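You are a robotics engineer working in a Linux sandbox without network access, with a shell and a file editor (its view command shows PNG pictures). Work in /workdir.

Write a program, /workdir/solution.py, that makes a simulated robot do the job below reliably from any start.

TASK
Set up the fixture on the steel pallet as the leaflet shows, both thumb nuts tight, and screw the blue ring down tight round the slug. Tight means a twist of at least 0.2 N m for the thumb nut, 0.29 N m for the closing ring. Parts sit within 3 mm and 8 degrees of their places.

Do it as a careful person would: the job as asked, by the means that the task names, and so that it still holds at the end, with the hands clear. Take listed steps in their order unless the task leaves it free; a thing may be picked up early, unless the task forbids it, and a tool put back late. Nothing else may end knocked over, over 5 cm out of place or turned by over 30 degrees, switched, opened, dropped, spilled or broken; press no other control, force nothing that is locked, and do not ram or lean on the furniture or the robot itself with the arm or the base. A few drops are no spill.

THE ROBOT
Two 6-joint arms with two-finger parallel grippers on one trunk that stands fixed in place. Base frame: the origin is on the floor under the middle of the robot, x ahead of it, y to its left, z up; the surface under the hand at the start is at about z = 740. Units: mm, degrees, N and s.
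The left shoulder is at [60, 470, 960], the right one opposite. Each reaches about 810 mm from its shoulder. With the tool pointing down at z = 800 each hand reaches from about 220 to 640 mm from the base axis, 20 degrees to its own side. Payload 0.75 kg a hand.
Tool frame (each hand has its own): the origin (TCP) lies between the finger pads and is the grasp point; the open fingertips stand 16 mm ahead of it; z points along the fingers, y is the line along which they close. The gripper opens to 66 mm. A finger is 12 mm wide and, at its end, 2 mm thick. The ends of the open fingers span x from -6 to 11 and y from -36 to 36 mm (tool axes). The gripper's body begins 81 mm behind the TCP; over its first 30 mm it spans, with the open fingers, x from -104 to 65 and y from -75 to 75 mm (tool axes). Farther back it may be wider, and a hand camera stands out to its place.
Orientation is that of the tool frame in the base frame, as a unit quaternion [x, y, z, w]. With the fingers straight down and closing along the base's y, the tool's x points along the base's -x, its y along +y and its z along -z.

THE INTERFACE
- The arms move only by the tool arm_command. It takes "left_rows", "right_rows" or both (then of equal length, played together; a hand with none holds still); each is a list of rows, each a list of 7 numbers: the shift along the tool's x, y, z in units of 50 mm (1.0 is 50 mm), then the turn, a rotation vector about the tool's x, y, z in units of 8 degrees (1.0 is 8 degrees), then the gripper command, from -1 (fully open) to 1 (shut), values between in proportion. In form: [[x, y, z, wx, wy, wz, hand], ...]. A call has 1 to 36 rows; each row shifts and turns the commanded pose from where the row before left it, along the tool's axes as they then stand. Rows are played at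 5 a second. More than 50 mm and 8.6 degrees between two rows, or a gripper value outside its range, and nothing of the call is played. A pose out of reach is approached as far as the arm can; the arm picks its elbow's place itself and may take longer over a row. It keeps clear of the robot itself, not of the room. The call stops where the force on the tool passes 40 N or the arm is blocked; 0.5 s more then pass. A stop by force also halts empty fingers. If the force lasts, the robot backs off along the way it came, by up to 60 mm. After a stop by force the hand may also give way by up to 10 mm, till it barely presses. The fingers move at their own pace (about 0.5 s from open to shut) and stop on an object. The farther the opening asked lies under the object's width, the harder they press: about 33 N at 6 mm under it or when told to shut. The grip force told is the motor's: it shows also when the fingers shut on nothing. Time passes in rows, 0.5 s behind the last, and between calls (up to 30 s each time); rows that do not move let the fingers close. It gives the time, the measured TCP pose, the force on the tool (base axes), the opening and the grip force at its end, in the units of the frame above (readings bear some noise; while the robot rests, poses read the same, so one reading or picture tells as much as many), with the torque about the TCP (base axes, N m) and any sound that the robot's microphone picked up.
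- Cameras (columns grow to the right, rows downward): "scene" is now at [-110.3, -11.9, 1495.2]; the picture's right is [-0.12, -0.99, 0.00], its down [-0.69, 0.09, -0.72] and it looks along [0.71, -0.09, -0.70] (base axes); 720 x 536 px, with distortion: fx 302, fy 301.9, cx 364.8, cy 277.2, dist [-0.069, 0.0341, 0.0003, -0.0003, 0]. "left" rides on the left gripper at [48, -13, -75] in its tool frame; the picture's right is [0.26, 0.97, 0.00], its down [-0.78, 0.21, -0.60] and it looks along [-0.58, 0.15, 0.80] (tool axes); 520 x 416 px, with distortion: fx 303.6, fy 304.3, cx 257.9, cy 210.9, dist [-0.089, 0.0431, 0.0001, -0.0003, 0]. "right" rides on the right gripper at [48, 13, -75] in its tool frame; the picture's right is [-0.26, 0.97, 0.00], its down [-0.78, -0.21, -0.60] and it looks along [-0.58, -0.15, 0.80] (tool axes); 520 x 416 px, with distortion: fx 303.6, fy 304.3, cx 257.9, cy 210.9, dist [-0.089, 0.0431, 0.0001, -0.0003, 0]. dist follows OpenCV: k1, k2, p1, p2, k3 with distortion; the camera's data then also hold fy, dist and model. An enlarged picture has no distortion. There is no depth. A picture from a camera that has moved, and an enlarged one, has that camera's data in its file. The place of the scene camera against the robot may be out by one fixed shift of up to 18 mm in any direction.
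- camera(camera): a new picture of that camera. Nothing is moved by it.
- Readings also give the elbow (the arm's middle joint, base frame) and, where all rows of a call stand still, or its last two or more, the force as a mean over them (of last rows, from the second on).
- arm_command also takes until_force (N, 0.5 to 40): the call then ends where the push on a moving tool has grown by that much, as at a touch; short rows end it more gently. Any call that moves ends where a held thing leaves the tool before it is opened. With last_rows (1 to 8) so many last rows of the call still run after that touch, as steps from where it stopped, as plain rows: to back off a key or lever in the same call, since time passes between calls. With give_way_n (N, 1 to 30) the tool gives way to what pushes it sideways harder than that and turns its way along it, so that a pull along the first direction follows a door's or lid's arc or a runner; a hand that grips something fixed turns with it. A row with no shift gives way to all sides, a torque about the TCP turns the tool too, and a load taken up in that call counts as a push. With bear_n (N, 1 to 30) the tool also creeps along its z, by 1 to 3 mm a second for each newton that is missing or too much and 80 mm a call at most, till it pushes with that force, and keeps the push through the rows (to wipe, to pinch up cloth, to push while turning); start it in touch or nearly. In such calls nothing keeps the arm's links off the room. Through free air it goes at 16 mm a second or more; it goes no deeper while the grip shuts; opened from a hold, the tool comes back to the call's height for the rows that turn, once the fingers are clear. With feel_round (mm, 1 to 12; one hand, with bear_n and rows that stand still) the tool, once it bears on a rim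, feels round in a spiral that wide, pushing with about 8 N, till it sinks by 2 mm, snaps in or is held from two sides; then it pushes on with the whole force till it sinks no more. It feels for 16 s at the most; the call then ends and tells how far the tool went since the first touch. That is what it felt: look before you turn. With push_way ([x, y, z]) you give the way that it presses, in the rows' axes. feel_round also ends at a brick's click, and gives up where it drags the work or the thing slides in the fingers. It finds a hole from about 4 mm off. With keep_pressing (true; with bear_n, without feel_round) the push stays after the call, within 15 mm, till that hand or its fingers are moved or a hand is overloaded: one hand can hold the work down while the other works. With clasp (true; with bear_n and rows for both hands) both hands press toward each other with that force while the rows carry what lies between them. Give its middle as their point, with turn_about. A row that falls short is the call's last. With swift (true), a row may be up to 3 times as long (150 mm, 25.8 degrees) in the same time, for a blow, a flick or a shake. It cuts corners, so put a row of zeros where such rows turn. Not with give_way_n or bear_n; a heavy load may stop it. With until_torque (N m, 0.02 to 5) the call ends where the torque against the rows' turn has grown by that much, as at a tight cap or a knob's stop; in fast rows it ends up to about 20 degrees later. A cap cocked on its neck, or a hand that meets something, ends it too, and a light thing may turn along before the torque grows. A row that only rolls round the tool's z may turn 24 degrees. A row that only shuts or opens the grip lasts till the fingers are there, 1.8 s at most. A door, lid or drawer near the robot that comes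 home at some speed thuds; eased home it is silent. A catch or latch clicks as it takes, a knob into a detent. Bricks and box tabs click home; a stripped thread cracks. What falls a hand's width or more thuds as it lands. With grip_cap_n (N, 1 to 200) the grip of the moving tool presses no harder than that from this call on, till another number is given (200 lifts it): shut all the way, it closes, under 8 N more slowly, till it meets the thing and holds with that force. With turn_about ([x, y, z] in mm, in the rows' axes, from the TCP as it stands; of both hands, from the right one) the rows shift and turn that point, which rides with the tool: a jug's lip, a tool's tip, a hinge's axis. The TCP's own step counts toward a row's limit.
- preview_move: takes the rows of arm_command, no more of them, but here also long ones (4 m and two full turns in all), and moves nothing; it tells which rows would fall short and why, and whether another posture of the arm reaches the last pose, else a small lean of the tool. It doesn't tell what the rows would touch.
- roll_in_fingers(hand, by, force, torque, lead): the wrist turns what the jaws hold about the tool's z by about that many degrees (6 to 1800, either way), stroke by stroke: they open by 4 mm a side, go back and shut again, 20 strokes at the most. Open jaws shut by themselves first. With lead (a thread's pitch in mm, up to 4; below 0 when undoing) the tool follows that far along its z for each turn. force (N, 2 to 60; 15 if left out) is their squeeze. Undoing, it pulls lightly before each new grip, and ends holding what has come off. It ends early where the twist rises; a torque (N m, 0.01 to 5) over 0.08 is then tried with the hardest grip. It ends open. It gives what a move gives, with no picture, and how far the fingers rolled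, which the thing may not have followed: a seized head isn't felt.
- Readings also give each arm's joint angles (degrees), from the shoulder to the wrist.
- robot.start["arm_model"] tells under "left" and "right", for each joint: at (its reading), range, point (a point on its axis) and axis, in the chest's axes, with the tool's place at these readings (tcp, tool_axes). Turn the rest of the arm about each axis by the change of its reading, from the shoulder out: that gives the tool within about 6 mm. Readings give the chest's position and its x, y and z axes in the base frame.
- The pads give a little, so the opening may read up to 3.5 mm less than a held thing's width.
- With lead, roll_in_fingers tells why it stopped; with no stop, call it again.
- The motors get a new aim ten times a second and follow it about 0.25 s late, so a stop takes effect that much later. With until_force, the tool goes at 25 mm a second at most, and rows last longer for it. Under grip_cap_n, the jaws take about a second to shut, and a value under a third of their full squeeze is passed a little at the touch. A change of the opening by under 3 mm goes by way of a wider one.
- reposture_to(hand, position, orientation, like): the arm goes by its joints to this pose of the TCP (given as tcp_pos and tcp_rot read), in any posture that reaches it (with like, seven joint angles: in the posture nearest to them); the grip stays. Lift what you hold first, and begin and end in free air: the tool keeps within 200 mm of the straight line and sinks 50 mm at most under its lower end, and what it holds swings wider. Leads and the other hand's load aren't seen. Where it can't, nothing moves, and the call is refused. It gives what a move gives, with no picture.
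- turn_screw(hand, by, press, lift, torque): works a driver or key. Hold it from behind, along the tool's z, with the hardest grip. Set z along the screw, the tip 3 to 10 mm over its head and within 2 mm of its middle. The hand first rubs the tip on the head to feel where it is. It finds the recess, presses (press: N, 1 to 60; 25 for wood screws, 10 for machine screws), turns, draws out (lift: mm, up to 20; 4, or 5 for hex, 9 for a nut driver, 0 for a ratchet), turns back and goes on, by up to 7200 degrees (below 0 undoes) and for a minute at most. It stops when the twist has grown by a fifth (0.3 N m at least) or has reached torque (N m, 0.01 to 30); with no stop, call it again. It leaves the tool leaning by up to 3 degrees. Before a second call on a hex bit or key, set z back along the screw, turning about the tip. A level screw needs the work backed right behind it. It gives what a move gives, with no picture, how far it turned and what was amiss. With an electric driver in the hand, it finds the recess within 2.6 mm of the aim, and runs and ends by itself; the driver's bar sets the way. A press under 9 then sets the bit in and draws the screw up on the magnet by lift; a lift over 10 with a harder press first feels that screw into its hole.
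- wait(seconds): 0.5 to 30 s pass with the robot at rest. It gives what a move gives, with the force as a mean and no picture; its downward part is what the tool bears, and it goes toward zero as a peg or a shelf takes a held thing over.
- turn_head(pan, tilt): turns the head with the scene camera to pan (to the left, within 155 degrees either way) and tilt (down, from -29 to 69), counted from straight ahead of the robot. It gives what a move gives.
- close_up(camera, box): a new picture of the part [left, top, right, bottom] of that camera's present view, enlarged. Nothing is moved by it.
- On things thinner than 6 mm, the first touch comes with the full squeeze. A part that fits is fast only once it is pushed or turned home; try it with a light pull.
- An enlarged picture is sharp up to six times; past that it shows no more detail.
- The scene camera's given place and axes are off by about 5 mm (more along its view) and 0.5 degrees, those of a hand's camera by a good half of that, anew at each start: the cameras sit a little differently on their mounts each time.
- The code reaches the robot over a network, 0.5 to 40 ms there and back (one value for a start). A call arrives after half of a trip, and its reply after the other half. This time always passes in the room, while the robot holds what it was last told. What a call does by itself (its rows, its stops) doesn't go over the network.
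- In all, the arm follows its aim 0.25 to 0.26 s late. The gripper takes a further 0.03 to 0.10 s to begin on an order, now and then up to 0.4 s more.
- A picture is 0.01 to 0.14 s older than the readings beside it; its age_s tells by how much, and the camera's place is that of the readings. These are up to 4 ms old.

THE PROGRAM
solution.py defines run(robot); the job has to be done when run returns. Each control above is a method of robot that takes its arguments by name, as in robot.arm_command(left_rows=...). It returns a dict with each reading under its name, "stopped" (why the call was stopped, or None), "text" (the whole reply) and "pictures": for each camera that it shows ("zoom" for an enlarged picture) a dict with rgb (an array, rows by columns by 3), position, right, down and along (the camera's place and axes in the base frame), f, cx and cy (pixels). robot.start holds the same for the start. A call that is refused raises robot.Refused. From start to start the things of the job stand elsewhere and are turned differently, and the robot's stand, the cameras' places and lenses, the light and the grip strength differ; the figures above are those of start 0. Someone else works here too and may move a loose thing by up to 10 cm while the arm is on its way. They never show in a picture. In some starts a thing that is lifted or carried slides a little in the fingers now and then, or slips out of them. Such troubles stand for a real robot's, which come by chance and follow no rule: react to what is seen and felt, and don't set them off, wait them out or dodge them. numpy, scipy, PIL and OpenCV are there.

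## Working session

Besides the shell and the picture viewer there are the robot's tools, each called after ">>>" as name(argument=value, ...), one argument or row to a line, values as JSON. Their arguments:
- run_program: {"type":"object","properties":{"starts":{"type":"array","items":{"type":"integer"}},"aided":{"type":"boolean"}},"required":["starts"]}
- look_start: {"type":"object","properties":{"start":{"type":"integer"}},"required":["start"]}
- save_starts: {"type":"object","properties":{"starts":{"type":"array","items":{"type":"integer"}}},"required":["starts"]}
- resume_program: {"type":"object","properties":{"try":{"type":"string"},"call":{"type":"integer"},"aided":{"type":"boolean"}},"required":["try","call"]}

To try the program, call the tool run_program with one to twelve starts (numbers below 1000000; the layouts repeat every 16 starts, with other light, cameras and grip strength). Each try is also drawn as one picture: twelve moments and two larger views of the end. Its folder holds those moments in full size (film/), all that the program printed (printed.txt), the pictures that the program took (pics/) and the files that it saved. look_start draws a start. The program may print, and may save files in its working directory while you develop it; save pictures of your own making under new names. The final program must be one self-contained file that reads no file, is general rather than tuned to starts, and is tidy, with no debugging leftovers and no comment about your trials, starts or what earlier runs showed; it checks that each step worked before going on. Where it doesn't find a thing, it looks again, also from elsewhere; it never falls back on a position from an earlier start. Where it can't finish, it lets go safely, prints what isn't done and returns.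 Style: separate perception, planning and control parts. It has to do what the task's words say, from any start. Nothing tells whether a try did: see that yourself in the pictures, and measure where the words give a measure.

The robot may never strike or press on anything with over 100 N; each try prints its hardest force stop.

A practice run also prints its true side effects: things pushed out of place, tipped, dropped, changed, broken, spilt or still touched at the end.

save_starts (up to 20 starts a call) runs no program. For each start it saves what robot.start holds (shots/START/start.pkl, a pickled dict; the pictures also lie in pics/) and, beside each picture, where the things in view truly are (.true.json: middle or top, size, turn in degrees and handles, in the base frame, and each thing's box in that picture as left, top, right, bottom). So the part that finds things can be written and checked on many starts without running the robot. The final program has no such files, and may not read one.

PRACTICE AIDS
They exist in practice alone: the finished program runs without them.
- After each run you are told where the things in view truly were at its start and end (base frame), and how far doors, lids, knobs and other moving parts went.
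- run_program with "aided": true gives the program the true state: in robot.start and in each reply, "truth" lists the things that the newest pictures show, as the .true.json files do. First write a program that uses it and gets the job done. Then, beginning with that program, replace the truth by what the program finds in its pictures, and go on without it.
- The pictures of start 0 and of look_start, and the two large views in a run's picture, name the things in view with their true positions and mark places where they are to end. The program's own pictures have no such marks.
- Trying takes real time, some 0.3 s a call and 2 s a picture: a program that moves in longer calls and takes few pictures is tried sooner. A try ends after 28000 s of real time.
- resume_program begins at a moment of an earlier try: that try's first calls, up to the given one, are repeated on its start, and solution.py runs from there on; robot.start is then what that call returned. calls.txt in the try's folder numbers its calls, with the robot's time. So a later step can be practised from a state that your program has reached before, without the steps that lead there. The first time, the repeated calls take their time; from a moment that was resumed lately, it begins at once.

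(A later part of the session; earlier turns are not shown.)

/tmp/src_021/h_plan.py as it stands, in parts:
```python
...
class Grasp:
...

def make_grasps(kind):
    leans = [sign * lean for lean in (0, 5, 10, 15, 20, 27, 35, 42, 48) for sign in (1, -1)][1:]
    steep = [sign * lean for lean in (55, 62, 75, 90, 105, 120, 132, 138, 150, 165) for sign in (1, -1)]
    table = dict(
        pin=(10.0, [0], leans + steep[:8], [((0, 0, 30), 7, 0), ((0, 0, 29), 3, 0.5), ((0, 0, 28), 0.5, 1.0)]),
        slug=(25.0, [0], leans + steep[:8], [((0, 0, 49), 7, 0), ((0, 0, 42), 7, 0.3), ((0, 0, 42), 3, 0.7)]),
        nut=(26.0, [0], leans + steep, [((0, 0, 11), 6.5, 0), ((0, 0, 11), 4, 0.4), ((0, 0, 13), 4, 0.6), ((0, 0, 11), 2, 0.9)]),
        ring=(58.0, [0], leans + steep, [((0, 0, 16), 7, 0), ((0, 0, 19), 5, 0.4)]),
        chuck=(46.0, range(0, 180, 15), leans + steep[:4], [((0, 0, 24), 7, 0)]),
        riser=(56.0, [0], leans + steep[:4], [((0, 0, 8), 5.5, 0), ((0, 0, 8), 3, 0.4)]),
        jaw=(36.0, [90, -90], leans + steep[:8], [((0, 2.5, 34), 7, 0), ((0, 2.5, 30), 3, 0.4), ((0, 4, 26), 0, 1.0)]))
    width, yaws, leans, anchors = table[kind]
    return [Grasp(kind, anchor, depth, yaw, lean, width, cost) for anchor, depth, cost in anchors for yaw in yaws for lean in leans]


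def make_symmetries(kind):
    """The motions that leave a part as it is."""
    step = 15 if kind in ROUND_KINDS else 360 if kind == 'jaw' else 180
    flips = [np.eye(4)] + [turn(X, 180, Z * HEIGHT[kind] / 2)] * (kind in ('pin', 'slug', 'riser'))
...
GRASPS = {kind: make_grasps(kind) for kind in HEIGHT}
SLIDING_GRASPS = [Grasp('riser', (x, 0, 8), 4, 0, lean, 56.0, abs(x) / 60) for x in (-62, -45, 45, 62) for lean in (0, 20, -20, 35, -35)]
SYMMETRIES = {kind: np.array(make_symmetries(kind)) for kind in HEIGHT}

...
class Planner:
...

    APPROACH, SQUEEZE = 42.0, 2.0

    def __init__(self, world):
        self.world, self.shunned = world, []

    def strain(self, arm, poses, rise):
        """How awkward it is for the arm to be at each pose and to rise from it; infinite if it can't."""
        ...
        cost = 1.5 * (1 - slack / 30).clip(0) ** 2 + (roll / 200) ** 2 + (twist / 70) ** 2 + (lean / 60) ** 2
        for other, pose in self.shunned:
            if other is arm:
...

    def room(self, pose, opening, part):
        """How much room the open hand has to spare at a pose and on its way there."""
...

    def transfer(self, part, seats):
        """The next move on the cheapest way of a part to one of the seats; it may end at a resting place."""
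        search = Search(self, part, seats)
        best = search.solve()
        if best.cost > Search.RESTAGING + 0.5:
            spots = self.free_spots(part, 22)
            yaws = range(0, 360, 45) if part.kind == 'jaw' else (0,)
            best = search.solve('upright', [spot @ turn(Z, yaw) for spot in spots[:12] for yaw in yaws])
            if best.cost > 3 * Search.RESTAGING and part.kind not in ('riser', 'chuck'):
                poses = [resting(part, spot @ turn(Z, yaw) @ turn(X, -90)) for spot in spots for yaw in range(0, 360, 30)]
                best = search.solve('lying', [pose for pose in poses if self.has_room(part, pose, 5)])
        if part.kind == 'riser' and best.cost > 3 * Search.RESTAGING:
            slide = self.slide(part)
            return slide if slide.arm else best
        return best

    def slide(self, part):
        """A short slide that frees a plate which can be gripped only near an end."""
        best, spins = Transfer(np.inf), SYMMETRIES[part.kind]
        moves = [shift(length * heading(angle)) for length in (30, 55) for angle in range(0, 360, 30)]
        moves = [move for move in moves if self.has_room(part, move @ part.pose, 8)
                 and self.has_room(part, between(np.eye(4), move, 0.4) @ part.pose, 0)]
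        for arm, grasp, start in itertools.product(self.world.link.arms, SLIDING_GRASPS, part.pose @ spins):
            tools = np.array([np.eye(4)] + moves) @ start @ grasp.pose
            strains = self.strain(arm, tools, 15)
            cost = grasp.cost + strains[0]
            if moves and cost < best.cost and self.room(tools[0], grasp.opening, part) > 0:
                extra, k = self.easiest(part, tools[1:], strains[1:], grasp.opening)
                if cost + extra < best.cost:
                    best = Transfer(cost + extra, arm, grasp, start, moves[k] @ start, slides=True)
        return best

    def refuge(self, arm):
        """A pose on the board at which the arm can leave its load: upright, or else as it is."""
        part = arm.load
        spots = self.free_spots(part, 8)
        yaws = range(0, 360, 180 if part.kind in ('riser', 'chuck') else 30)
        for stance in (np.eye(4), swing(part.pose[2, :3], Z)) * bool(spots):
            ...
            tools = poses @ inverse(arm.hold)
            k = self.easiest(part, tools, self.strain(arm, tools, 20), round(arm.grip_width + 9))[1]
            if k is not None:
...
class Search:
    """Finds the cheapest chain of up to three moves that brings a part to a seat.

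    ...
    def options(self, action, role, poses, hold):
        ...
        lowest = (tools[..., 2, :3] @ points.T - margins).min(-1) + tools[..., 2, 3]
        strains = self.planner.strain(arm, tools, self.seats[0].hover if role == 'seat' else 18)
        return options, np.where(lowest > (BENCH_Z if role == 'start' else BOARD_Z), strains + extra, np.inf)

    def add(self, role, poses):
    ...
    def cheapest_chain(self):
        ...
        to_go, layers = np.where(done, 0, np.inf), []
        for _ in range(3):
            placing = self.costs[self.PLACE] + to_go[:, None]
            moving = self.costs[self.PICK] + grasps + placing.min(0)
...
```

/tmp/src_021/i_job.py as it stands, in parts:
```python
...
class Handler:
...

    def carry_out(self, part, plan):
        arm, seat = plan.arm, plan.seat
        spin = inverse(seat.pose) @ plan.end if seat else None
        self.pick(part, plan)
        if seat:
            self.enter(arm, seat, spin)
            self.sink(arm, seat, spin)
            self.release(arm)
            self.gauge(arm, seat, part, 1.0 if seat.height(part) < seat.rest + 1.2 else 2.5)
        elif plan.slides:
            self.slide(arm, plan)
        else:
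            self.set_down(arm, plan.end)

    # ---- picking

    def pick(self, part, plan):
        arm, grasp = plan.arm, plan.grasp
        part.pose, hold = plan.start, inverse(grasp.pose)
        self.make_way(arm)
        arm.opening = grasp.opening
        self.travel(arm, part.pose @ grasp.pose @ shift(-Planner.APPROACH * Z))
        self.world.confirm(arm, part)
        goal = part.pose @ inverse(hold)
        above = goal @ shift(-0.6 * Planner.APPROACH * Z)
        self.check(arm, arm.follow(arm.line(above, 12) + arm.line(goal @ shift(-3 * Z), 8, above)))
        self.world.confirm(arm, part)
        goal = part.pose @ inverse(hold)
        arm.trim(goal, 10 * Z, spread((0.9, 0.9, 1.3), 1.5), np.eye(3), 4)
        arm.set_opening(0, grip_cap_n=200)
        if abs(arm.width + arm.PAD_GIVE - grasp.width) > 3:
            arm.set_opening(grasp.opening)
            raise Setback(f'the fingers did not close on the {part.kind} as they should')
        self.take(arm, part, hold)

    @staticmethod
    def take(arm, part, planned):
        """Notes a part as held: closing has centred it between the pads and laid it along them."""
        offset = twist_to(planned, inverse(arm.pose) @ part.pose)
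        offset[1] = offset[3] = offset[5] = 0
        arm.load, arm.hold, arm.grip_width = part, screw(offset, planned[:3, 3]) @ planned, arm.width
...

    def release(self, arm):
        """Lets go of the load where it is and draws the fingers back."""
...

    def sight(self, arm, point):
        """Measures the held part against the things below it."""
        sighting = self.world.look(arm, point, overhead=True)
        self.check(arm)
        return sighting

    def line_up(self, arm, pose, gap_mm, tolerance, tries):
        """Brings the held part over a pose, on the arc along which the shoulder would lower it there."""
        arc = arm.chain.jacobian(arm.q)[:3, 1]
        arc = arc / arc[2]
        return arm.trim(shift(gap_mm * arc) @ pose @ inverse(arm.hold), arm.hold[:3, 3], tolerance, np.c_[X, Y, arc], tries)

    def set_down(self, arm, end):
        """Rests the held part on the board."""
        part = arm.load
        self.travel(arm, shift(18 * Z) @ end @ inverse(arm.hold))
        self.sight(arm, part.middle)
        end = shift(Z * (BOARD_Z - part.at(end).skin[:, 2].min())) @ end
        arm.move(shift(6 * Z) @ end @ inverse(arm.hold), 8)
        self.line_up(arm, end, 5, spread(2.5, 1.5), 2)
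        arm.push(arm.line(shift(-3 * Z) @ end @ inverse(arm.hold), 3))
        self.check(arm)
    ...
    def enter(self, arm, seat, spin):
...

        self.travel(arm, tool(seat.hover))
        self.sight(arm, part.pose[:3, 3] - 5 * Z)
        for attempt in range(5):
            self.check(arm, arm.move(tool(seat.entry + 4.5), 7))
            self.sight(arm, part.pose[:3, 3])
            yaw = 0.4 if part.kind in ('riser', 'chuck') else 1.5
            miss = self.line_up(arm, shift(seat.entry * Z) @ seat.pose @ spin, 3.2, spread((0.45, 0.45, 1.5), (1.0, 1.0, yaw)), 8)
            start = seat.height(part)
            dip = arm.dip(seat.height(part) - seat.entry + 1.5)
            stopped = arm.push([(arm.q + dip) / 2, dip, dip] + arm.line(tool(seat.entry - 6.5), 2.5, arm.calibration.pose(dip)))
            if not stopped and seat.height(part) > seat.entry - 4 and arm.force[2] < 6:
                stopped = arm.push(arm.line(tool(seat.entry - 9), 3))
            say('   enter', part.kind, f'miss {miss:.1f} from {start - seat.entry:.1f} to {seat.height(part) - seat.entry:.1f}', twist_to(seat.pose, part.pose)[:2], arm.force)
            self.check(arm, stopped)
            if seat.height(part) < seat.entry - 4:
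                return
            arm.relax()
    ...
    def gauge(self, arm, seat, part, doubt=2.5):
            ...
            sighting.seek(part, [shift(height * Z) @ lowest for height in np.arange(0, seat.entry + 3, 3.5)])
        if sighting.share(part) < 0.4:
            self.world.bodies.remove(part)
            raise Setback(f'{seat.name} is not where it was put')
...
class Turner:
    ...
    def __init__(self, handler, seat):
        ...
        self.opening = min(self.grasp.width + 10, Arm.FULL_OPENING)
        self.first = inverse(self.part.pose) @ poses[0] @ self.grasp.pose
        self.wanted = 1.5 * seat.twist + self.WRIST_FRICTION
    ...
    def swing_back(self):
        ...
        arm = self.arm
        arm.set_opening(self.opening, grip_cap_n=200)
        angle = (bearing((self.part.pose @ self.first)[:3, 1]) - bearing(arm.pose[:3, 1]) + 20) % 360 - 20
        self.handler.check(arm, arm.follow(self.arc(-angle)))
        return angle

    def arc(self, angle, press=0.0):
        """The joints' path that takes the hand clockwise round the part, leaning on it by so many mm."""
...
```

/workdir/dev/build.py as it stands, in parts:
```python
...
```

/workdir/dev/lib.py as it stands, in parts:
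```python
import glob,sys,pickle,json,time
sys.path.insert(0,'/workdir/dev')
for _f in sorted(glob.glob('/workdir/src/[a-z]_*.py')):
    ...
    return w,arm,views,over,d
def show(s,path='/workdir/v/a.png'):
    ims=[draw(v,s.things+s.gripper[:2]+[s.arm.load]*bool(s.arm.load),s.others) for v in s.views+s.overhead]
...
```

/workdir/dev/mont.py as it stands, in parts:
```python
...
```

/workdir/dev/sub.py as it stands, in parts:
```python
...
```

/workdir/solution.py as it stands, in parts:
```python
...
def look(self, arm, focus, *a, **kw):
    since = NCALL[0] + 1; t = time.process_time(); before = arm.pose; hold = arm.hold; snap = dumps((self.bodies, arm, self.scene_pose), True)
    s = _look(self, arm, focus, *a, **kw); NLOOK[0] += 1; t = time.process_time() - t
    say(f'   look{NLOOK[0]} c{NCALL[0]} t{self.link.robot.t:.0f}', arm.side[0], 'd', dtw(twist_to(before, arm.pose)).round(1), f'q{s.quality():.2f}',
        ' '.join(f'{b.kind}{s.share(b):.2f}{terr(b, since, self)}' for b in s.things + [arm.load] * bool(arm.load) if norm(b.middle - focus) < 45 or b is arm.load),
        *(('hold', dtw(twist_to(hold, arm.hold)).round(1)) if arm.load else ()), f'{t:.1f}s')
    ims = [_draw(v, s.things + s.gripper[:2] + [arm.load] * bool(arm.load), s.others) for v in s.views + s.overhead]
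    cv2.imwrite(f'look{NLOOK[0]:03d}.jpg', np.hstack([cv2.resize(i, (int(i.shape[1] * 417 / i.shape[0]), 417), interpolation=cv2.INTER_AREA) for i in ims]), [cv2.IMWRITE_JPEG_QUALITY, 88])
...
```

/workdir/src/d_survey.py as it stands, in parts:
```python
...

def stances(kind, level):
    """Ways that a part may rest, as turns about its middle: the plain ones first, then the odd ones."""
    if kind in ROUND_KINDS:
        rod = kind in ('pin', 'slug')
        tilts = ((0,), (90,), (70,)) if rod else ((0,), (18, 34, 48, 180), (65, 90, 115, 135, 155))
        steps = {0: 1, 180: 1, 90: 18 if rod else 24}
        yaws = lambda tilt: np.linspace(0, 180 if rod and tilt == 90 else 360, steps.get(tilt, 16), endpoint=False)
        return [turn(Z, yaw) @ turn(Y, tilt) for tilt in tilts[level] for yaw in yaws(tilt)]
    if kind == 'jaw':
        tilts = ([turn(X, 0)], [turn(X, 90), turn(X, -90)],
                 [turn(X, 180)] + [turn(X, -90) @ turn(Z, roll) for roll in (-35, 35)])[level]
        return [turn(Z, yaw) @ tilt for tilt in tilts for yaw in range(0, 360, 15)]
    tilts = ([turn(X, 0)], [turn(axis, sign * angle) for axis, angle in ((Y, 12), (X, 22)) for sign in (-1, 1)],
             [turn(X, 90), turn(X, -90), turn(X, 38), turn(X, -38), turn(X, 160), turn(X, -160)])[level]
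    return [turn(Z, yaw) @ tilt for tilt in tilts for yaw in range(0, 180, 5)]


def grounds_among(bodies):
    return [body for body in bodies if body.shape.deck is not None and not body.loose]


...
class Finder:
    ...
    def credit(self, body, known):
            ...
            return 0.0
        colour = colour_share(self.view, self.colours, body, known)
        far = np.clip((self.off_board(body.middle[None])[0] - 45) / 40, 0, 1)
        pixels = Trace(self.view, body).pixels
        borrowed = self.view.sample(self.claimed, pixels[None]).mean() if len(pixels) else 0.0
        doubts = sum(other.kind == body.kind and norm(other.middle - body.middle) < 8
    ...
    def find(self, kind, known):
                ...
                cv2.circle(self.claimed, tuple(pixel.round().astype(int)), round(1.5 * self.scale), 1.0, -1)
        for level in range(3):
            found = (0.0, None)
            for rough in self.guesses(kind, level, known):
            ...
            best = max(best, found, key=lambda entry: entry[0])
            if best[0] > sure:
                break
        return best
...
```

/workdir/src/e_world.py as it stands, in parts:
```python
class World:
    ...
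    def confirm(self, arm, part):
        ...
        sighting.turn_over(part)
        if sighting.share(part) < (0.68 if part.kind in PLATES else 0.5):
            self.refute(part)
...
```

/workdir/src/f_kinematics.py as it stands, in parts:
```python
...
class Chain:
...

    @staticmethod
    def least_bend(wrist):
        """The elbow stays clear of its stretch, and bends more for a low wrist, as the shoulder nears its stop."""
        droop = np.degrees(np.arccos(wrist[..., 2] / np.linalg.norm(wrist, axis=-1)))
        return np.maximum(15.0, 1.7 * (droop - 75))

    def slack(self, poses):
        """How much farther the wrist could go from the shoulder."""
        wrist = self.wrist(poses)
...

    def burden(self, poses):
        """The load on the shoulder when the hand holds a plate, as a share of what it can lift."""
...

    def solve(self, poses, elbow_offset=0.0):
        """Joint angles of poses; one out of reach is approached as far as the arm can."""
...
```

```bash
cd /workdir; cp -r src /tmp/src_023; cat > /tmp/ed1.py <<'EOF'
import sys; sys.path.insert(0,'/workdir/dev')
from sub import *
# kinematics
cut('src/f_kinematics.py','    def burden(self, poses):','    def solve(self, poses','''    @staticmethod
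    def burden(q):
        """The load on the shoulder when the hand holds a plate, as a share of what it can lift."""
        _, lift, bend, twist, pitch, _ = np.radians(np.moveaxis(q, -1, 0))
        outward = np.sin(lift + bend) * np.cos(pitch) + np.cos(lift + bend) * np.sin(pitch) * np.cos(twist)
        return 0.612 * np.sin(lift) + 0.387 * np.sin(lift + bend) + 0.134 * outward

''')
# planner
cut('src/h_plan.py','    def strain(self, arm, poses, rise):','        for other, pose in self.shunned','''    def strain(self, arm, poses, rise, kind=None):
        """How awkward it is for the arm to be at each pose and to lift such a part from it; infinite if it can't."""
        bare = arm.calibration.bare(poses)
        slack = np.minimum(arm.chain.slack(bare), arm.chain.slack(shift(Z * rise) @ bare))
        q = arm.chain.solve(bare)
        _, _, bend, twist, pitch, roll = np.moveaxis(q, -1, 0)
        lean = np.degrees(np.arccos(np.clip(-bare[..., 2, 2], -1, 1)))
        able = (slack > 2) & (lean < 53) & (bend < 150) & (pitch > 22) & (pitch < 118) & (abs(twist) < 80) & (abs(roll) < 163)
        cost = 1.5 * (1 - slack / 30).clip(0) ** 2 + (roll / 200) ** 2 + (twist / 70) ** 2 + (lean / 60) ** 2
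        if kind in PLATES:
            burden = arm.chain.burden(q) - 0.03 * (kind == 'riser')
            able, cost = able & (burden < 0.997), cost + 3 * ((burden - 0.952) / 0.041).clip(0) ** 2
''')
sub('src/h_plan.py',"part.kind not in ('riser', 'chuck')","part.kind not in PLATES")
sub('src/h_plan.py',"part.kind in ('riser', 'chuck') else 30","part.kind in PLATES else 30")
sub('src/i_job.py',"part.kind in ('riser', 'chuck')","part.kind in PLATES")
sub('src/h_plan.py',"self.strain(arm, tools, 20), round","self.strain(arm, tools, 20, part.kind), round")
sub('src/h_plan.py',"""        strains = self.planner.strain(arm, tools, self.seats[0].hover if role == 'seat' else 18)
        return options, np.where(lowest > (BENCH_Z if role == 'start' else BOARD_Z), strains + extra, np.inf)
""","""        able = lowest > (BENCH_Z if role == 'start' else BOARD_Z)
        if role == 'seat' and self.part.kind in PLATES:
            able &= abs(grasp.lean) < Planner.LEVEL_HOLD
        strains = self.planner.strain(arm, tools, self.seats[0].hover if role == 'seat' else 18, self.part.kind)
        return options, np.where(able, strains + extra, np.inf)
""")
sub('src/h_plan.py',"    APPROACH, SQUEEZE = 42.0, 2.0\n","    APPROACH, SQUEEZE = 42.0, 2.0\n    LEVEL_HOLD = 36.0  # at a greater lean a plate sags between the fingers\n")
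EOF
python3 /tmp/ed1.py; ls /tmp/world*.pkl | wc -l; cd dev; (python3 t21.py 0 1 2 3 4 5 6 7 > /tmp/p1.txt &  python3 t21.py 8 9 10 11 12 13 14 15 > /tmp/p2.txt; wait); cat /tmp/p1.txt /tmp/p2.txt
```

```text
16
0 3s pin:r0.0(0,0) pin:l0.6(10,10) riser:l2.1(20,20) chuck:l1.7(14,27) nut:r0.2(0,0) [r0/305] nut:r0.7(5,5) [l0/305] jaw:r0.4(0,0) jaw:r0.8(0,0) slug:r0.9(15,15) ring:r0.5(25,0) [r0/305]
1 6s pin:r0.2(5,5) pin:r0.9(20,20) riser:l1.9(15,15) chuck:l1.2(27,27) nut:r0.1(0,0) [r0/305] nut:r2.0(27,27) [l0/305] jaw:r1.8(15,15) jaw:r2.0(20,20) slug:r9.6(4,0)>t90 slug:r4.4(42,48) ring:r0.5(15,15) [r-10/125]
2 11s pin:r0.1(0,0) pin:r0.3(10,10) riser:l3.3(27,27) chuck:l2.2(27,27) nut:r0.2(2,0) [r0/305] nut:r6.6(6,48) [l-5/135] jaw:r0.7(5,5) jaw:r1.0(5,5) slug:r7.9(34,47)>t8 slug:r0.4(5,5) ring:r0.1(5,5) [r0/310]
3 5s pin:l0.0(0,0) pin:r1.2(27,27) riser:l0.8(13,0) chuck:l0.3(10,10) nut:r0.1(0,0) [l0/305] nut:r2.2(27,27) [l0/305] jaw:r2.6(27,27) jaw:r3.1(20,20) slug:l0.1(0,0) ring:l0.0(0,0) [l0/305]
4 12s pin:l0.1(0,0) pin:l0.3(10,10) riser:l0.6(0,0) chuck:l6.3(36,25)>t30 chuck:l0.1(5,5) nut:r0.9(10,10) [r-10/135] nut:r4.4(35,35) [l0/310] jaw:r2.8(0,0)> jaw:l0.6(0,0) jaw:r3.0(0,0)> jaw:l0.7(5,5) slug:l0.3(5,5) ring:r1.4(27,27) [l0/305]
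5 7s pin:l0.0(0,0) pin:l0.7(15,15) riser:l0.6(0,0) chuck:l0.0(0,0) nut:l1.2(16,15) [l0/305] nut:r1.4(20,20) [l0/310] jaw:l2.8(20,20) jaw:r3.0(10,10)> jaw:l0.4(0,0) slug:r2.3(0,0)> slug:l0.1(0,0) ring:l1.0(20,20) [l0/305]
6 3s pin:r0.1(5,5) pin:r0.8(15,15) riser:l1.5(15,15) chuck:l1.3(27,27) nut:r0.1(0,0) [r0/310] nut:r0.3(5,5) [l0/305] jaw:r0.4(0,0) jaw:r0.8(0,0) slug:r0.3(5,5) ring:r3.1(19,42) [r0/310]
7 3s pin:l0.2(5,5) pin:l1.8(20,20) riser:l1.6(6,15) chuck:l0.6(15,15) nut:r0.1(0,0) [r0/305] nut:r0.5(5,5) [l0/305] jaw:r0.4(0,0) jaw:r0.8(0,0) slug:r0.1(0,0) ring:r1.9(12,27) [r0/305]
8 12s pin:r0.0(0,0) pin:r0.7(15,15) riser:l6.4(31,5)> riser:r1.2(0,0) chuck:l6.9(37,40)>t15 chuck:r0.0(0,0) nut:r0.1(0,0) [r0/305] nut:l1.2(20,20) [r0/305] jaw:r0.4(0,0) jaw:r0.8(0,0) slug:r9.3(15,15)>t90 slug:r4.1(48,42) ring:r0.0(0,0) [r0/305]
9 2s pin:l0.2(5,5) pin:l0.9(20,20) riser:l1.3(15,15) chuck:l0.9(20,20) nut:l0.1(0,0) [l0/305] nut:r0.1(0,0) [r0/305] jaw:r1.9(20,20) jaw:r2.1(20,20) slug:r1.0(15,15) ring:r0.8(20,20) [l-10/125]
10 5s pin:l0.4(10,10) pin:l1.5(20,20) riser:l1.9(15,15) chuck:l0.8(15,15) nut:r0.2(0,0) [r0/305] nut:r2.1(27,27) [l0/305] jaw:r2.1(20,20) jaw:r2.4(20,20) slug:r1.2(15,15) ring:r9.5(43,45)>t30 ring:r0.6(15,15) [l-20/135]
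11 6s pin:l0.0(0,0) pin:l0.5(10,10) riser:l0.6(0,0) chuck:l0.1(0,0) nut:l1.0(5,5) [l0/310] nut:r2.3(0,0)> nut:l0.1(0,0) [l0/305] jaw:l0.5(0,0) jaw:r2.7(0,0)> jaw:l0.4(0,0) slug:l0.1(0,0) ring:l1.5(27,27) [l0/310]
12 5s pin:r0.0(0,0) pin:r0.3(10,10) riser:l2.2(28,20) chuck:l3.5(35,35) nut:r0.1(0,0) [r0/305] nut:r0.5(5,5) [l0/310] jaw:r0.4(0,0) jaw:r0.8(0,0) slug:r0.1(0,0) ring:r0.5(15,15) [r0/305]
13 13s pin:l0.0(0,0) pin:l0.0(0,0) riser:l0.5(0,0) chuck:l0.1(0,0) nut:r1.2(20,20) [l0/305] nut:l7.3(25,42)>t20 nut:l0.1(0,0) [l0/305] jaw:r2.7(27,27) jaw:r2.8(0,0)> jaw:l0.5(0,0) slug:r1.2(20,20) ring:r1.5(3,27) [l0/305]
14 15s pin:l0.0(0,0) pin:l0.1(0,0) riser:l0.4(0,0) chuck:l3.2(35,35) nut:r0.1(0,0) [l0/305] nut:r15.5(41,48)>t90 nut:l5.9(50,42) [l0/310] jaw:r2.4(20,20) jaw:r2.8(20,20) slug:l0.3(0,0) ring:r0.6(15,15) [l0/305]
15 6s pin:l0.2(5,5) pin:l0.8(20,20) riser:l0.9(0,0)> riser:l1.3(10,10) chuck:l0.4(10,10) nut:r0.1(0,0) [r0/310] nut:r2.1(27,27) [l0/305] jaw:r1.8(15,15) jaw:r2.0(15,15) slug:r0.9(15,15) ring:l2.8(35,35) [l-10/135]
```

```bash
cd /workdir; cat > /tmp/ed2.py <<'EOF'
import sys; sys.path.insert(0,'/workdir/dev')
from sub import *
sub('src/h_plan.py',"""        if kind in PLATES:
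            burden = arm.chain.burden(q) - 0.03 * (kind == 'riser')
""","""        if kind in PLATES:
            burden = arm.chain.burden(q) * dict(chuck=1.0, riser=0.97)[kind]
""")
cut('src/h_plan.py','def make_grasps(kind):','def make_symmetries','''def make_grasps(kind):
    """The grasps of a part; a nut, a ring or a jaw may have to be taken from its underside."""
    leans = [sign * lean for lean in (0, 5, 10, 15, 20, 27, 35, 42, 48) for sign in (1, -1)][1:]
    steep = [sign * lean for lean in (55, 62, 75, 90, 105, 120, 132, 138, 150, 165, 180) for sign in (1, -1)][:-1]
    table = dict(
        pin=(10.0, [0], leans + steep[:8], [((0, 0, 30), 7, 0), ((0, 0, 29), 3, 0.5), ((0, 0, 28), 0.5, 1.0)]),
        slug=(25.0, [0], leans + steep[:8], [((0, 0, 49), 7, 0), ((0, 0, 42), 7, 0.3), ((0, 0, 42), 3, 0.7)]),
        nut=(26.0, [0], leans + steep, [((0, 0, 11), 6.5, 0), ((0, 0, 11), 4, 0.4), ((0, 0, 13), 4, 0.6), ((0, 0, 11), 2, 0.9)]),
        ring=(58.0, [0], leans + steep, [((0, 0, 16), 7, 0), ((0, 0, 19), 5, 0.4)]),
        chuck=(46.0, range(0, 180, 15), leans + steep[:8], [((0, 0, 24), 7, 0)]),
        riser=(56.0, [0], leans + steep[:8], [((0, 0, 8), 5.5, 0), ((0, 0, 8), 3, 0.4)]),
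        jaw=(36.0, [90, -90], leans + steep, [((0, 2.5, 34), 7, 0), ((0, 2.5, 30), 3, 0.4), ((0, 4, 26), 0, 1.0)]))
    width, yaws, leans, anchors = table[kind]
    return [Grasp(kind, np.array(anchor) - (kind == 'jaw' and abs(lean) > 90) * (2 * anchor[2] - HEIGHT[kind]) * Z,
                  depth, yaw, lean, width, cost) for anchor, depth, cost in anchors for yaw in yaws for lean in leans]


''')
sub('src/h_plan.py',"""SLIDING_GRASPS = [Grasp('riser', (x, 0, 8), 4, 0, lean, 56.0, abs(x) / 60) for x in (-62, -45, 45, 62) for lean in (0, 20, -20, 35, -35)]
""","""SLIDING_GRASPS = dict(
    riser=[Grasp('riser', (x, 0, 8), 4, 0, lean, 56.0, abs(x) / 60) for x in (-62, -45, 0, 45, 62) for lean in (0, 20, -20, 35, -35, 48, -48)],
    chuck=[grasp for grasp in GRASPS['chuck'] if abs(grasp.lean) in (0, 20, 35, 48)])
""")
cut('src/h_plan.py','    def transfer(self, part, seats):','    def refuge(self, arm):','''    def transfer(self, part, seats):
        """The next move on the cheapest way of a part to one of the seats; it may end at a resting place."""
        search = Search(self, part, seats)
        best = search.solve()
        if best.cost > Search.RESTAGING + 0.5:
            spots = self.free_spots(part, 22)
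            yaws = range(0, 360, 45) if part.kind == 'jaw' else (0,)
            best = search.solve('upright', [spot @ turn(Z, yaw) for spot in spots[:12] for yaw in yaws])
            stances = [turn(X, -90)] + [turn(X, 180)] * bool(part.axis[2] < -0.3)
            for stance in stances * (part.kind not in PLATES):
                if best.cost > 3 * Search.RESTAGING:
                    poses = [resting(part, spot @ turn(Z, yaw) @ stance) for spot in spots for yaw in range(0, 360, 30)]
                    best = search.solve('overturned', [pose for pose in poses if self.has_room(part, pose, 5)])
        if part.kind in PLATES and best.cost > 3.5 * Search.RESTAGING:
            slide = self.slide(part)
            return slide if slide.arm else best
        return best

    def slide(self, part):
        """A short slide that frees a plate which can't be lifted where it lies."""
        best, spins, board = Transfer(np.inf), SYMMETRIES[part.kind], [self.world.board]
        moves = [shift(length * heading(angle)) for length in (30, 55) for angle in range(0, 360, 30)]
        moves = [move for move in moves if self.has_room(part, move @ part.pose, 8)
                 and self.has_room(part, between(np.eye(4), move, 0.4) @ part.pose, 0)
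                 and overlap(part.at(move @ part.pose), board) < overlap(part, board) + 12 * (abs(part.axis[2]) < 0.99) + 2]
        for arm, grasp, start in itertools.product(self.world.link.arms, SLIDING_GRASPS[part.kind], part.pose @ spins):
            tool = start @ grasp.pose
            cost = grasp.cost + self.strain(arm, tool, 15)
            if moves and cost < best.cost and self.room(tool, grasp.opening, part) > 0:
                tools = np.array(moves) @ tool
                strains = np.minimum(self.strain(arm, tools, 15, part.kind), self.strain(arm, tools, 15) + 5)
                extra, k = self.easiest(part, tools, strains, grasp.opening)
                if cost + extra < best.cost:
                    best = Transfer(cost + extra, arm, grasp, start, moves[k] @ start, slides=True)
        return best

''')
sub('src/h_plan.py',"chain of up to three moves","chain of up to four moves")
sub('src/h_plan.py',"        for _ in range(3):\n            placing","        for _ in range(4):\n            placing")
sub('src/h_plan.py',"""    def room(self, pose, opening, part):""","""    @staticmethod
    def reaches(arm, pose):
        \"\"\"Whether the arm gets to a pose, however awkwardly.\"\"\"
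        return arm.chain.slack(arm.calibration.bare(pose)) > -3 and angle_between(pose[:3, 2], -Z) < 60

    def room(self, pose, opening, part):""")
EOF
python3 /tmp/ed2.py; cd dev; (python3 t21.py 0 1 2 3 4 5 6 7 > /tmp/p1b.txt &  python3 t21.py 8 9 10 11 12 13 14 15 > /tmp/p2b.txt; wait); cat /tmp/p1b.txt /tmp/p2b.txt > /tmp/pb.txt; cat /tmp/p1.txt /tmp/p2.txt > /tmp/pa.txt; python3 - <<'EOF'
for a,b in zip(open('/tmp/pa.txt'),open('/tmp/pb.txt')):
    a,b=a.split(),b.split(); print(b[0],a[1],b[1],[x for x in a[2:] if x not in b],[x for x in b[2:] if x not in a])
EOF
```

```text
0 3s 4s [] []
1 6s 7s [] []
2 11s 12s [] []
3 5s 5s [] []
4 12s 12s [] []
5 7s 8s [] []
6 3s 4s [] []
7 3s 3s [] []
8 12s 14s [] []
9 2s 3s [] []
10 5s 6s [] []
11 6s 7s [] []
12 5s 5s [] []
13 13s 14s [] []
14 15s 21s [] []
15 6s 6s [] []
```

```bash
cd /workdir; cat > /tmp/ed3.py <<'EOF'
import sys; sys.path.insert(0,'/workdir/dev')
from sub import *
cut('src/i_job.py','    def carry_out(self, part, plan):','    @staticmethod\n    def take(','''    def carry_out(self, part, plan):
        """Makes a planned move, unless a close look shows that it needs a new plan."""
        arm, seat = plan.arm, plan.seat
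        spin = inverse(seat.pose) @ plan.end if seat else None
        if not self.approach(part, plan):
            return self.lift(arm, 45)
        self.pick(arm, part, plan.grasp)
        if plan.slides:
            return self.slide(arm, plan)
        self.lift_off(arm)
        if seat:
            self.enter(arm, seat, spin)
            self.sink(arm, seat, spin)
            self.release(arm)
            self.gauge(arm, seat, part, 1.0 if seat.height(part) < seat.rest + 1.2 else 2.5)
        else:
            self.set_down(arm, plan.end)

    # ---- picking

    def approach(self, part, plan):
        """Brings the open fingers round a part, looking twice; tells whether the plan still fits."""
        arm, grasp = plan.arm, plan.grasp

        def tool(back):
            return part.pose @ grasp.pose @ shift(-back * Z)

        def fits():
            self.world.confirm(arm, part)
            distance, angle = gap(plan.start, part.pose)
            return (distance < 30 and angle < 20 and self.planner.reaches(arm, tool(0))
                    and self.planner.room(tool(0), grasp.opening, part) > -Planner.SQUEEZE - 2)

        part.pose, arm.opening = plan.start, grasp.opening
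        self.make_way(arm)
        self.travel(arm, tool(Planner.APPROACH))
        if not fits():
            return False
        above = tool(0.6 * Planner.APPROACH)
        self.check(arm, arm.follow(arm.line(above, 12) + arm.line(tool(3), 8, above)))
        return fits()

    def pick(self, arm, part, grasp):
        arm.trim(part.pose @ grasp.pose, 10 * Z, spread((0.9, 0.9, 1.3), 1.5), np.eye(3), 4)
        arm.set_opening(0, grip_cap_n=200)
        if abs(arm.width + arm.PAD_GIVE - grasp.width) > 3:
            arm.set_opening(grasp.opening)
            raise Setback(f'the fingers did not close on the {part.kind} as they should')
        self.take(arm, part, inverse(grasp.pose))

''')
sub('src/i_job.py','''    def release(self, arm):''','''    def lift_off(self, arm):
        """Makes sure that the arm can raise a plate before it carries it anywhere."""
        part, start = arm.load, arm.pose[2, 3]
        if part.kind in PLATES:
            self.lift(arm, 20)
            self.check(arm)
            if arm.pose[2, 3] < start + 5:
                self.release(arm)
                raise Setback(f'the {part.kind} is too heavy for the arm there')

    def release(self, arm):''')
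cut('src/i_job.py','    def sight(self, arm, point):','    def line_up(','''    def sight(self, arm, point):
        """Measures the held part against the things below it."""
        sighting = self.world.look(arm, point, overhead=True)
        self.check(arm)
        return sighting

    def sight_seat(self, arm, seat, spin):
        """Measures the held part against the fixture; tells whether both are seen well, and the part is steady."""
        part, hold = arm.load, arm.hold
        sighting = self.sight(arm, part.pose[:3, 3])
        if sighting.turn_over(part):
            raise Setback(f'{seat.name} is upside down in the fingers')
        if not self.planner.reaches(arm, seat.pose @ spin @ inverse(arm.hold)):
            raise Setback(f'{seat.name} has turned too far in the fingers')
        if sighting.quality(self.world.fixture) < 0.58:
            arm.calibration = arm.calibration.doubted()
            return False
        distance, angle = gap(hold, arm.hold)
        return distance < 2.5 and angle < 4

''')
sub('src/i_job.py','''        self.sight(arm, part.middle)
        end = shift''','''        hold = arm.hold
        self.sight(arm, part.middle)
        if part.kind in PLATES:  # the board levels a plate that sags between the fingers
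            arm.hold = shift(carry(arm.hold @ inverse(hold), 9 * Z) - 9 * Z) @ hold
            arm.carry_load()
        end = shift''')
cut('src/i_job.py','        self.travel(arm, tool(seat.hover))','            start = seat.height(part)','''        self.travel(arm, tool(seat.hover))
        for _ in range(3):
            if self.sight_seat(arm, seat, spin):
                break
            self.check(arm, arm.move(tool(seat.hover + 4), 7))
        else:
            raise Setback(f'{seat.name} and its seat are not seen well')
        for _ in range(6):
            self.check(arm, arm.move(tool(seat.entry + 4.5), 7))
            if not self.sight_seat(arm, seat, spin):
                continue
            yaw = 0.4 if part.kind in PLATES else 1.5
            miss = self.line_up(arm, shift(seat.entry * Z) @ seat.pose @ spin, 3.2, spread((0.45, 0.45, 1.5), (1.0, 1.0, yaw)), 8)
            if miss > 3:
                continue
''')
sub('src/i_job.py','''        if sighting.share(part) < 0.4:
            self.world.bodies.remove(part)''','''        if part.kind == 'nut' and part.loose:
            sighting.turn_over(part)
        if sighting.share(part) < 0.4:
            self.world.bodies.remove(part)''')
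# turner
sub('src/i_job.py',"self.first = inverse(self.part.pose) @ poses[0] @ self.grasp.pose","self.first = inverse(self.part.pose) @ shift(2 * Z) @ poses[0] @ self.grasp.pose")
sub('src/i_job.py','''        arm.set_opening(self.opening, grip_cap_n=200)
        angle = (bearing((self.part.pose @ self.first)[:3, 1]) - bearing(arm.pose[:3, 1]) + 20) % 360 - 20
        self.handler.check(arm, arm.follow(self.arc(-angle)))
''','''        arm.set_opening(self.opening, grip_cap_n=200)
        first = self.part.pose @ self.first
        angle = (bearing(first[:3, 1]) - bearing(arm.pose[:3, 1]) + 20) % 360 - 20
        sunk = first[2, 3] - arm.pose[2, 3]
        self.handler.check(arm, arm.follow(self.arc(-angle, -sunk if sunk > 3 else 0.0)))
''')
sub('src/d_survey.py',"    return [body for body in bodies if body.shape.deck is not None and not body.loose]","    return [body for body in bodies if body.shape.deck is not None and body.axis[2] > 0.999]")
EOF
python3 /tmp/ed3.py; python3 dev/build.py -; python3 -c "import ast;ast.parse(open('solution.py').read())"; cat dev/t9.py; grep -n "SURVEY" runs/021_start4/log.txt
```

```text
from lib import *
N={'steel pallet':'pallet','fixture kit board':'board','dowel pin':'pin','riser plate':'riser','chuck body':'chuck','soft jaw':'jaw','slim aluminium slug':'slug','thumb nut':'nut','closing ring':'ring'}
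for s in map(int,sys.argv[1:]):
    t0=time.time(); v=stitch(survey_views(s),1500); th=[t for t in truth(s) if t['name'] in N]
    pal,board=locate_kit(v); t1=time.time()
    off=np.array([t for t in th if t['name']=='steel pallet'][0]['centre'])-pal.middle
    F=Finder(v,board); known=[pal,board]; out=[]
    for kind in ('holder','riser','chuck','ring','slug','jaw','jaw','nut','nut','pin','pin'):
        sc,b=F.find(kind,known)
        if b is None: out.append(kind+' NONE'); continue
        known.append(b)
        if kind=='holder': out.append(f'hold {sc:.2f}'); continue
        t=min([t for t in th if N[t['name']]==kind],key=lambda t:norm(t['centre']-b.middle-off))
        e=b.middle+off-t['centre']; tl=angle_between(b.axis,Z); 
        bad=norm(e)>3.5 or abs(tl-t['tilt'])>5 or sc<.55
        out.append(f"{kind} {sc:.2f}"+(f" !!{e.round(0)} tilt {tl:.0f}/{t['tilt']}" if bad else ''))
    print(s,off.round(0),f'{t1-t0:.1f}s {time.time()-t1:.1f}s',' '.join(out),flush=True)
    im=draw(v,known); im[F.paper>0]//=2; cv2.imwrite(f'/workdir/v/s{s}.png',im)
    pickle.dump((v.pose,[(b.kind,b.pose) for b in known]),open(f'/tmp/world{s}.pkl','wb'))
    T=Terrain(F,known); im=cv2.applyColorMap(((T.heights-740)*2).clip(0,255).astype(np.uint8),cv2.COLORMAP_JET)
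    for b in known:
        for c in ((b.skin[:,:2]-T.corner)/5).round().astype(int)[::1]: 
            if b.kind!='board' or 1: im[c[0],c[1]]=(90,90,90) if b.kind=='board' else (255,255,255)
    cv2.imwrite(f'/workdir/v/t{s}.png',im[::-1,::-1][10:150])
1:SURVEY1 c18 10s pallet0.89 holder0.92 riser0.87 chuck0.76 ring0.76 slug0.64 jaw0.81 jaw0.85 nut0.77 nut0.79 pin0.80 pin0.61 missing []
43:SURVEY2 c147 9s pallet0.89 holder0.92 ring0.76 slug0.64 jaw0.85 nut0.77 nut0.79 chuck0.75 jaw0.82 missing []
48:SURVEY3 c167 11s pallet0.89 holder0.92 ring0.76 slug0.64 nut0.77 nut0.79 jaw0.82 jaw0.85![-3 -1  3]t90/90 missing ['chuck']
49:SURVEY4 c179 10s pallet0.89 holder0.92 ring0.76 slug0.64 nut0.77 nut0.79 jaw0.82 jaw0.85![-3 -1  3]t90/90 missing ['chuck']
57:SURVEY5 c200 11s pallet0.89 holder0.92 ring0.76 slug0.64 nut0.77 nut0.79 jaw0.82 jaw0.85![-3 -1  3]t90/90 missing ['chuck']
58:SURVEY6 c212 10s pallet0.89 holder0.92 ring0.76 slug0.64 nut0.77 nut0.79 jaw0.82 jaw0.85![-3 -1  3]t90/90 missing ['chuck']
66:SURVEY7 c233 10s pallet0.89 holder0.92 slug0.64 nut0.79 jaw0.82 ring0.76 jaw0.85![-3 -1  3]t90/90 nut0.77 missing ['chuck']
67:SURVEY8 c245 10s pallet0.89 holder0.92 slug0.64 nut0.79 jaw0.82 ring0.76 jaw0.85![-3 -1  3]t90/90 nut0.77 missing ['chuck']
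75:SURVEY9 c266 10s pallet0.89 holder0.92 slug0.64 nut0.79 jaw0.82 ring0.76 nut0.77 jaw0.84![-3 -1  3]t90/90 missing ['chuck']
76:SURVEY10 c278 9s pallet0.89 holder0.92 slug0.64 nut0.79 jaw0.82 ring0.76 nut0.77 jaw0.84![-3 -1  3]t90/90 missing ['chuck']
84:SURVEY11 c299 11s pallet0.89 holder0.92 nut0.79 jaw0.82 ring0.76 nut0.77 slug0.64 jaw0.85![-3 -1  3]t90/90 missing ['chuck']
85:SURVEY12 c311 10s pallet0.89 holder0.92 nut0.79 jaw0.82 ring0.76 nut0.77 slug0.64 jaw0.85![-3 -1  3]t90/90 missing ['chuck']
93:SURVEY13 c332 9s pallet0.89 holder0.92 nut0.79 jaw0.82 slug0.64 ring0.76 jaw0.84![-3 -1  3]t90/90 nut0.77 missing ['chuck']
94:SURVEY14 c344 9s pallet0.89 holder0.92 nut0.79 jaw0.82 slug0.64 ring0.76 jaw0.84![-3 -1  3]t90/90 nut0.77 missing ['chuck']
102:SURVEY15 c365 11s pallet0.89 holder0.92 nut0.79 jaw0.82 slug0.64 ring0.76 nut0.77 jaw0.84![-3 -1  3]t90/90 missing ['chuck']
103:SURVEY16 c377 10s pallet0.89 holder0.92 nut0.79 jaw0.82 slug0.64 ring0.76 jaw0.84![-3 -1  3]t90/90 nut0.76 missing ['chuck']
111:SURVEY17 c398 11s pallet0.89 holder0.92 nut0.79 jaw0.82 slug0.64 ring0.76 nut0.76 jaw0.85![-3 -1  3]t90/90 missing ['chuck']
112:SURVEY18 c410 12s pallet0.89 holder0.92 nut0.79 jaw0.82 ring0.76 nut0.76 jaw0.85![-3 -1  3]t90/90 slug0.63 missing ['chuck']
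```

```bash
cd /workdir; cat > /tmp/ed4.py <<'EOF'
import sys; sys.path.insert(0,'/workdir/dev')
from sub import *
cut('src/d_survey.py','def stances(kind, level):','def grounds_among','''def stances(kind, level):
    """Ways that a part may rest, as turns about its middle: the plain ones first, then ever odder ones."""
    if kind in ROUND_KINDS:
        rod = kind in ('pin', 'slug')
        tilts = ((0,), (90,), (70,), (25, 48)) if rod else ((0,), (18, 34, 48, 180), (65, 90, 115, 135, 155), ())
        steps = {0: 1, 180: 1, 90: 18 if rod else 24}
        yaws = lambda tilt: np.linspace(0, 180 if rod and tilt == 90 else 360, steps.get(tilt, 16), endpoint=False)
        return [turn(Z, yaw) @ turn(Y, tilt) for tilt in tilts[level] for yaw in yaws(tilt)]
    if kind == 'jaw':
        tilts = ([turn(X, 0)], [turn(X, 90), turn(X, -90)],
                 [turn(X, 180)] + [turn(X, -90) @ turn(Z, roll) for roll in (-35, 35)],
                 [turn(heading(way), tilt) for tilt in (30, 62, 118, 150) for way in range(0, 360, 45)])[level]
        return [turn(Z, yaw) @ tilt for tilt in tilts for yaw in range(0, 360, 15 if level < 3 else 24)]
    tilts = ([turn(X, 0)], [turn(axis, sign * angle) for axis, angle in ((Y, 12), (X, 22)) for sign in (-1, 1)],
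             [turn(X, 90), turn(X, -90), turn(X, 38), turn(X, -38), turn(X, 160), turn(X, -160)],
             [turn(Y, pitch) @ turn(X, roll) for pitch in (-28, -14, 14, 28) for roll in (-50, -25, 0, 25, 50)])[level]
    return [turn(Z, yaw) @ tilt for tilt in tilts for yaw in range(0, 180, 5 if level < 3 else 8)]


''')
sub('src/d_survey.py','''        for level in range(3):
            found''','''        for level in range(4):
            found''')
sub('src/d_survey.py',"            if best[0] > sure:\n","            if best[0] > sure - 0.15 * (level == 2):\n")
EOF
python3 /tmp/ed4.py; cat > dev/t28.py <<'EOF'
from lib import *
run,n,kind=sys.argv[1],int(sys.argv[2]),sys.argv[3]
v,bs,tr=loadsurvey(run,n); known=[Body(k,p) for k,p,l in bs]
for b,(k,p,l) in zip(known,bs): b.loose=l
if len(sys.argv)>4: known=[b for b in known if not (b.kind==kind and b.loose)]
t=time.time(); F=Finder(v,known[1]); sc,b=F.find(kind,known); print(sc,b.middle,b.axis,angle_between(b.axis,Z),time.time()-t)
print([(t['name'],t['centre'],t['tilt']) for n,t in [(0,t) for t in tr] if kind in t['name']][-2:])
im=draw(v,known+[b]); c=v.project(b.middle)[0].astype(int); cv2.imwrite('/workdir/v/a.png',cv2.resize(im[max(c[1]-170,0):c[1]+170,max(c[0]-250,0):c[0]+250],None,fx=2,fy=2))
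EOF
cd dev; python3 t28.py 021_start4 4 chuck
```

```text
0.33310312027709266 [509.82 -42.81 789.2 ] [ 0.44 -0.38  0.81] 35.4679599645756 18.8944411277771
[('chuck body', [511.0, -50.0, 789.0], 35), ('chuck body', [511.0, -50.0, 789.0], 35)]
```

View /workdir/v/a.png

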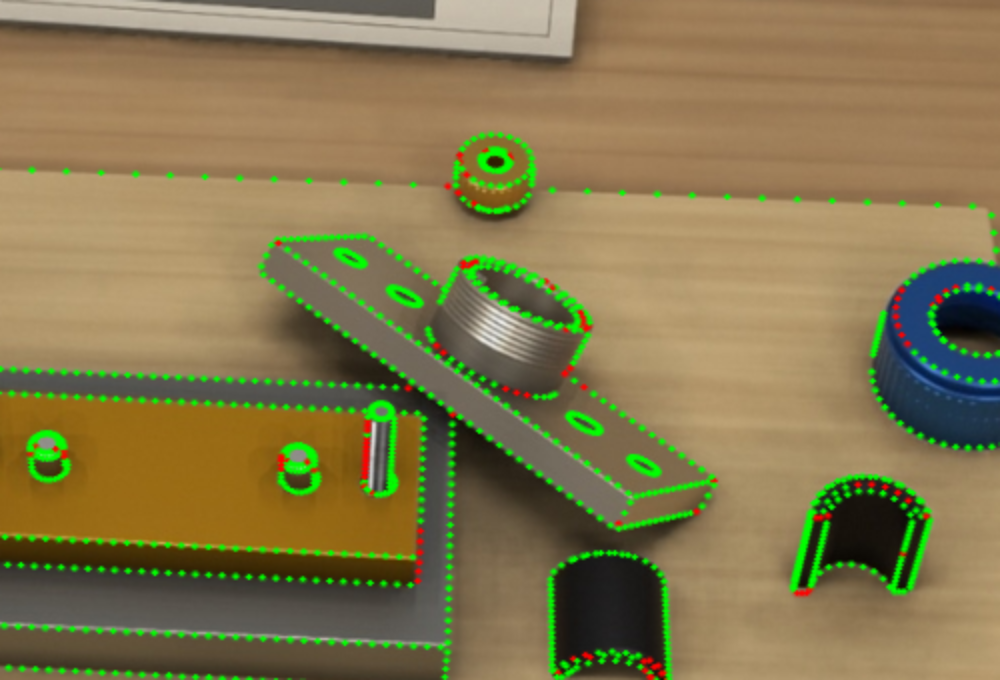

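```bash
cd /workdir; cat > /tmp/ed5.py <<'EOF'
import sys; sys.path.insert(0,'/workdir/dev')
from sub import *
sub('src/d_survey.py','''        colour = colour_share(self.view, self.colours, body, known)
        far =''','''        colour = colour_share(self.view, self.colours, body, known)
        if body.kind == 'chuck' and abs(body.axis[2]) < 0.95:  # tilted steel mirrors the wood
            colour = max(colour, 0.45)
        far =''')
EOF
python3 /tmp/ed5.py; cd dev; python3 t28.py 021_start4 4 chuck;  (python3 t9.py 0 1 2 3 4 5 6 7 > /tmp/s1.txt &  python3 t9.py 8 9 10 11 12 13 14 15 > /tmp/s2.txt; wait); cat /tmp/s1.txt /tmp/s2.txt
```

```text
0.6236341228146743 [509.82 -42.81 789.2 ] [ 0.44 -0.38  0.81] 35.46538317321022 12.686879396438599
[('chuck body', [511.0, -50.0, 789.0], 35), ('chuck body', [511.0, -50.0, 789.0], 35)]
0 [-9.  7. -1.] 3.6s 20.9s hold 0.90 riser 0.89 chuck 0.75 ring 0.76 slug 0.67 jaw 0.75 jaw 0.66 nut 0.76 nut 0.74 pin 0.67 pin 0.65
1 [-4.  6. -1.] 3.6s 11.7s hold 0.97 riser 0.95 chuck 0.87 ring 0.75 slug 0.75 jaw 0.85 jaw 0.82 nut 0.77 nut 0.77 pin 0.84 pin 0.68
2 [ 2. -0. -1.] 2.9s 23.5s hold 0.95 riser 0.93 chuck 0.81 ring 0.66 slug 0.72 jaw 0.82 jaw 0.76 nut 0.72 nut 0.50 !![-3. -1.  0.] tilt 47/46 pin 0.81 pin 0.79
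3 [ 5. -1. -1.] 4.1s 13.1s hold 0.96 riser 0.90 chuck 0.87 ring 0.68 slug 0.69 jaw 0.86 jaw 0.89 nut 0.81 nut 0.73 pin 0.77 pin 0.79
4 [ 1. -7. -1.] 2.6s 12.0s hold 0.93 riser 0.88 chuck 0.76 ring 0.74 slug 0.63 jaw 0.81 jaw 0.82 nut 0.78 nut 0.80 pin 0.77 pin 0.63
5 [  4. -10.  -1.] 2.6s 17.3s hold 0.98 riser 0.95 chuck 0.86 ring 0.78 slug 0.68 jaw 0.86 jaw 0.80 nut 0.80 nut 0.68 !![-1. -3. -1.] tilt 30/47 pin 0.68 pin 0.59
6 [13.  0. -1.] 3.3s 10.5s hold 0.94 riser 0.92 chuck 0.86 ring 0.73 slug 0.67 jaw 0.82 jaw 0.69 nut 0.78 nut 0.73 pin 0.69 pin 0.83
7 [ 9.  1. -1.] 2.6s 12.1s hold 0.95 riser 0.91 chuck 0.86 ring 0.73 slug 0.80 jaw 0.82 jaw 0.71 nut 0.80 nut 0.77 pin 0.66 pin 0.75
8 [ 8. -5. -1.] 3.6s 33.4s hold 0.92 riser 0.84 chuck 0.69 ring 0.71 slug 0.64 jaw 0.76 jaw 0.63 nut 0.75 nut 0.75 pin 0.67 pin 0.65
9 [ 3. -2. -1.] 3.6s 8.6s hold 0.96 riser 0.91 chuck 0.84 ring 0.78 slug 0.70 jaw 0.81 jaw 0.78 nut 0.79 nut 0.76 pin 0.77 pin 0.84
10 [-11.   0.  -1.] 3.0s 21.6s hold 0.97 riser 0.91 chuck 0.83 ring 0.74 slug 0.73 jaw 0.81 jaw 0.79 nut 0.77 nut 0.71 pin 0.72 pin 0.56
11 [-15.  -2.  -1.] 3.2s 8.7s hold 0.97 riser 0.95 chuck 0.82 ring 0.77 slug 0.73 jaw 0.84 jaw 0.70 nut 0.78 nut 0.79 pin 0.74 pin 0.73
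12 [-8.  6. -1.] 3.3s 12.7s hold 0.94 riser 0.92 chuck 0.86 ring 0.79 slug 0.77 jaw 0.84 jaw 0.73 nut 0.77 nut 0.74 pin 0.75 pin 0.72
13 [ 4. -2. -1.] 2.6s 20.5s hold 0.94 riser 0.92 chuck 0.82 ring 0.74 slug 0.66 jaw 0.84 jaw 0.81 nut 0.76 nut 0.56 pin 0.69 pin 0.59
14 [ 4.  4. -1.] 2.8s 10.1s hold 0.95 riser 0.93 chuck 0.85 ring 0.75 slug 0.72 jaw 0.82 jaw 0.84 nut 0.77 nut 0.69 pin 0.73 pin 0.71
15 [ 9. -2. -1.] 3.3s 7.8s hold 0.94 riser 0.85 chuck 0.82 ring 0.76 slug 0.78 jaw 0.79 jaw 0.81 nut 0.77 nut 0.72 pin 0.82 pin 0.74
```

```bash
cd /workdir; python3 dev/build.py -
```

```text
(no output)
```

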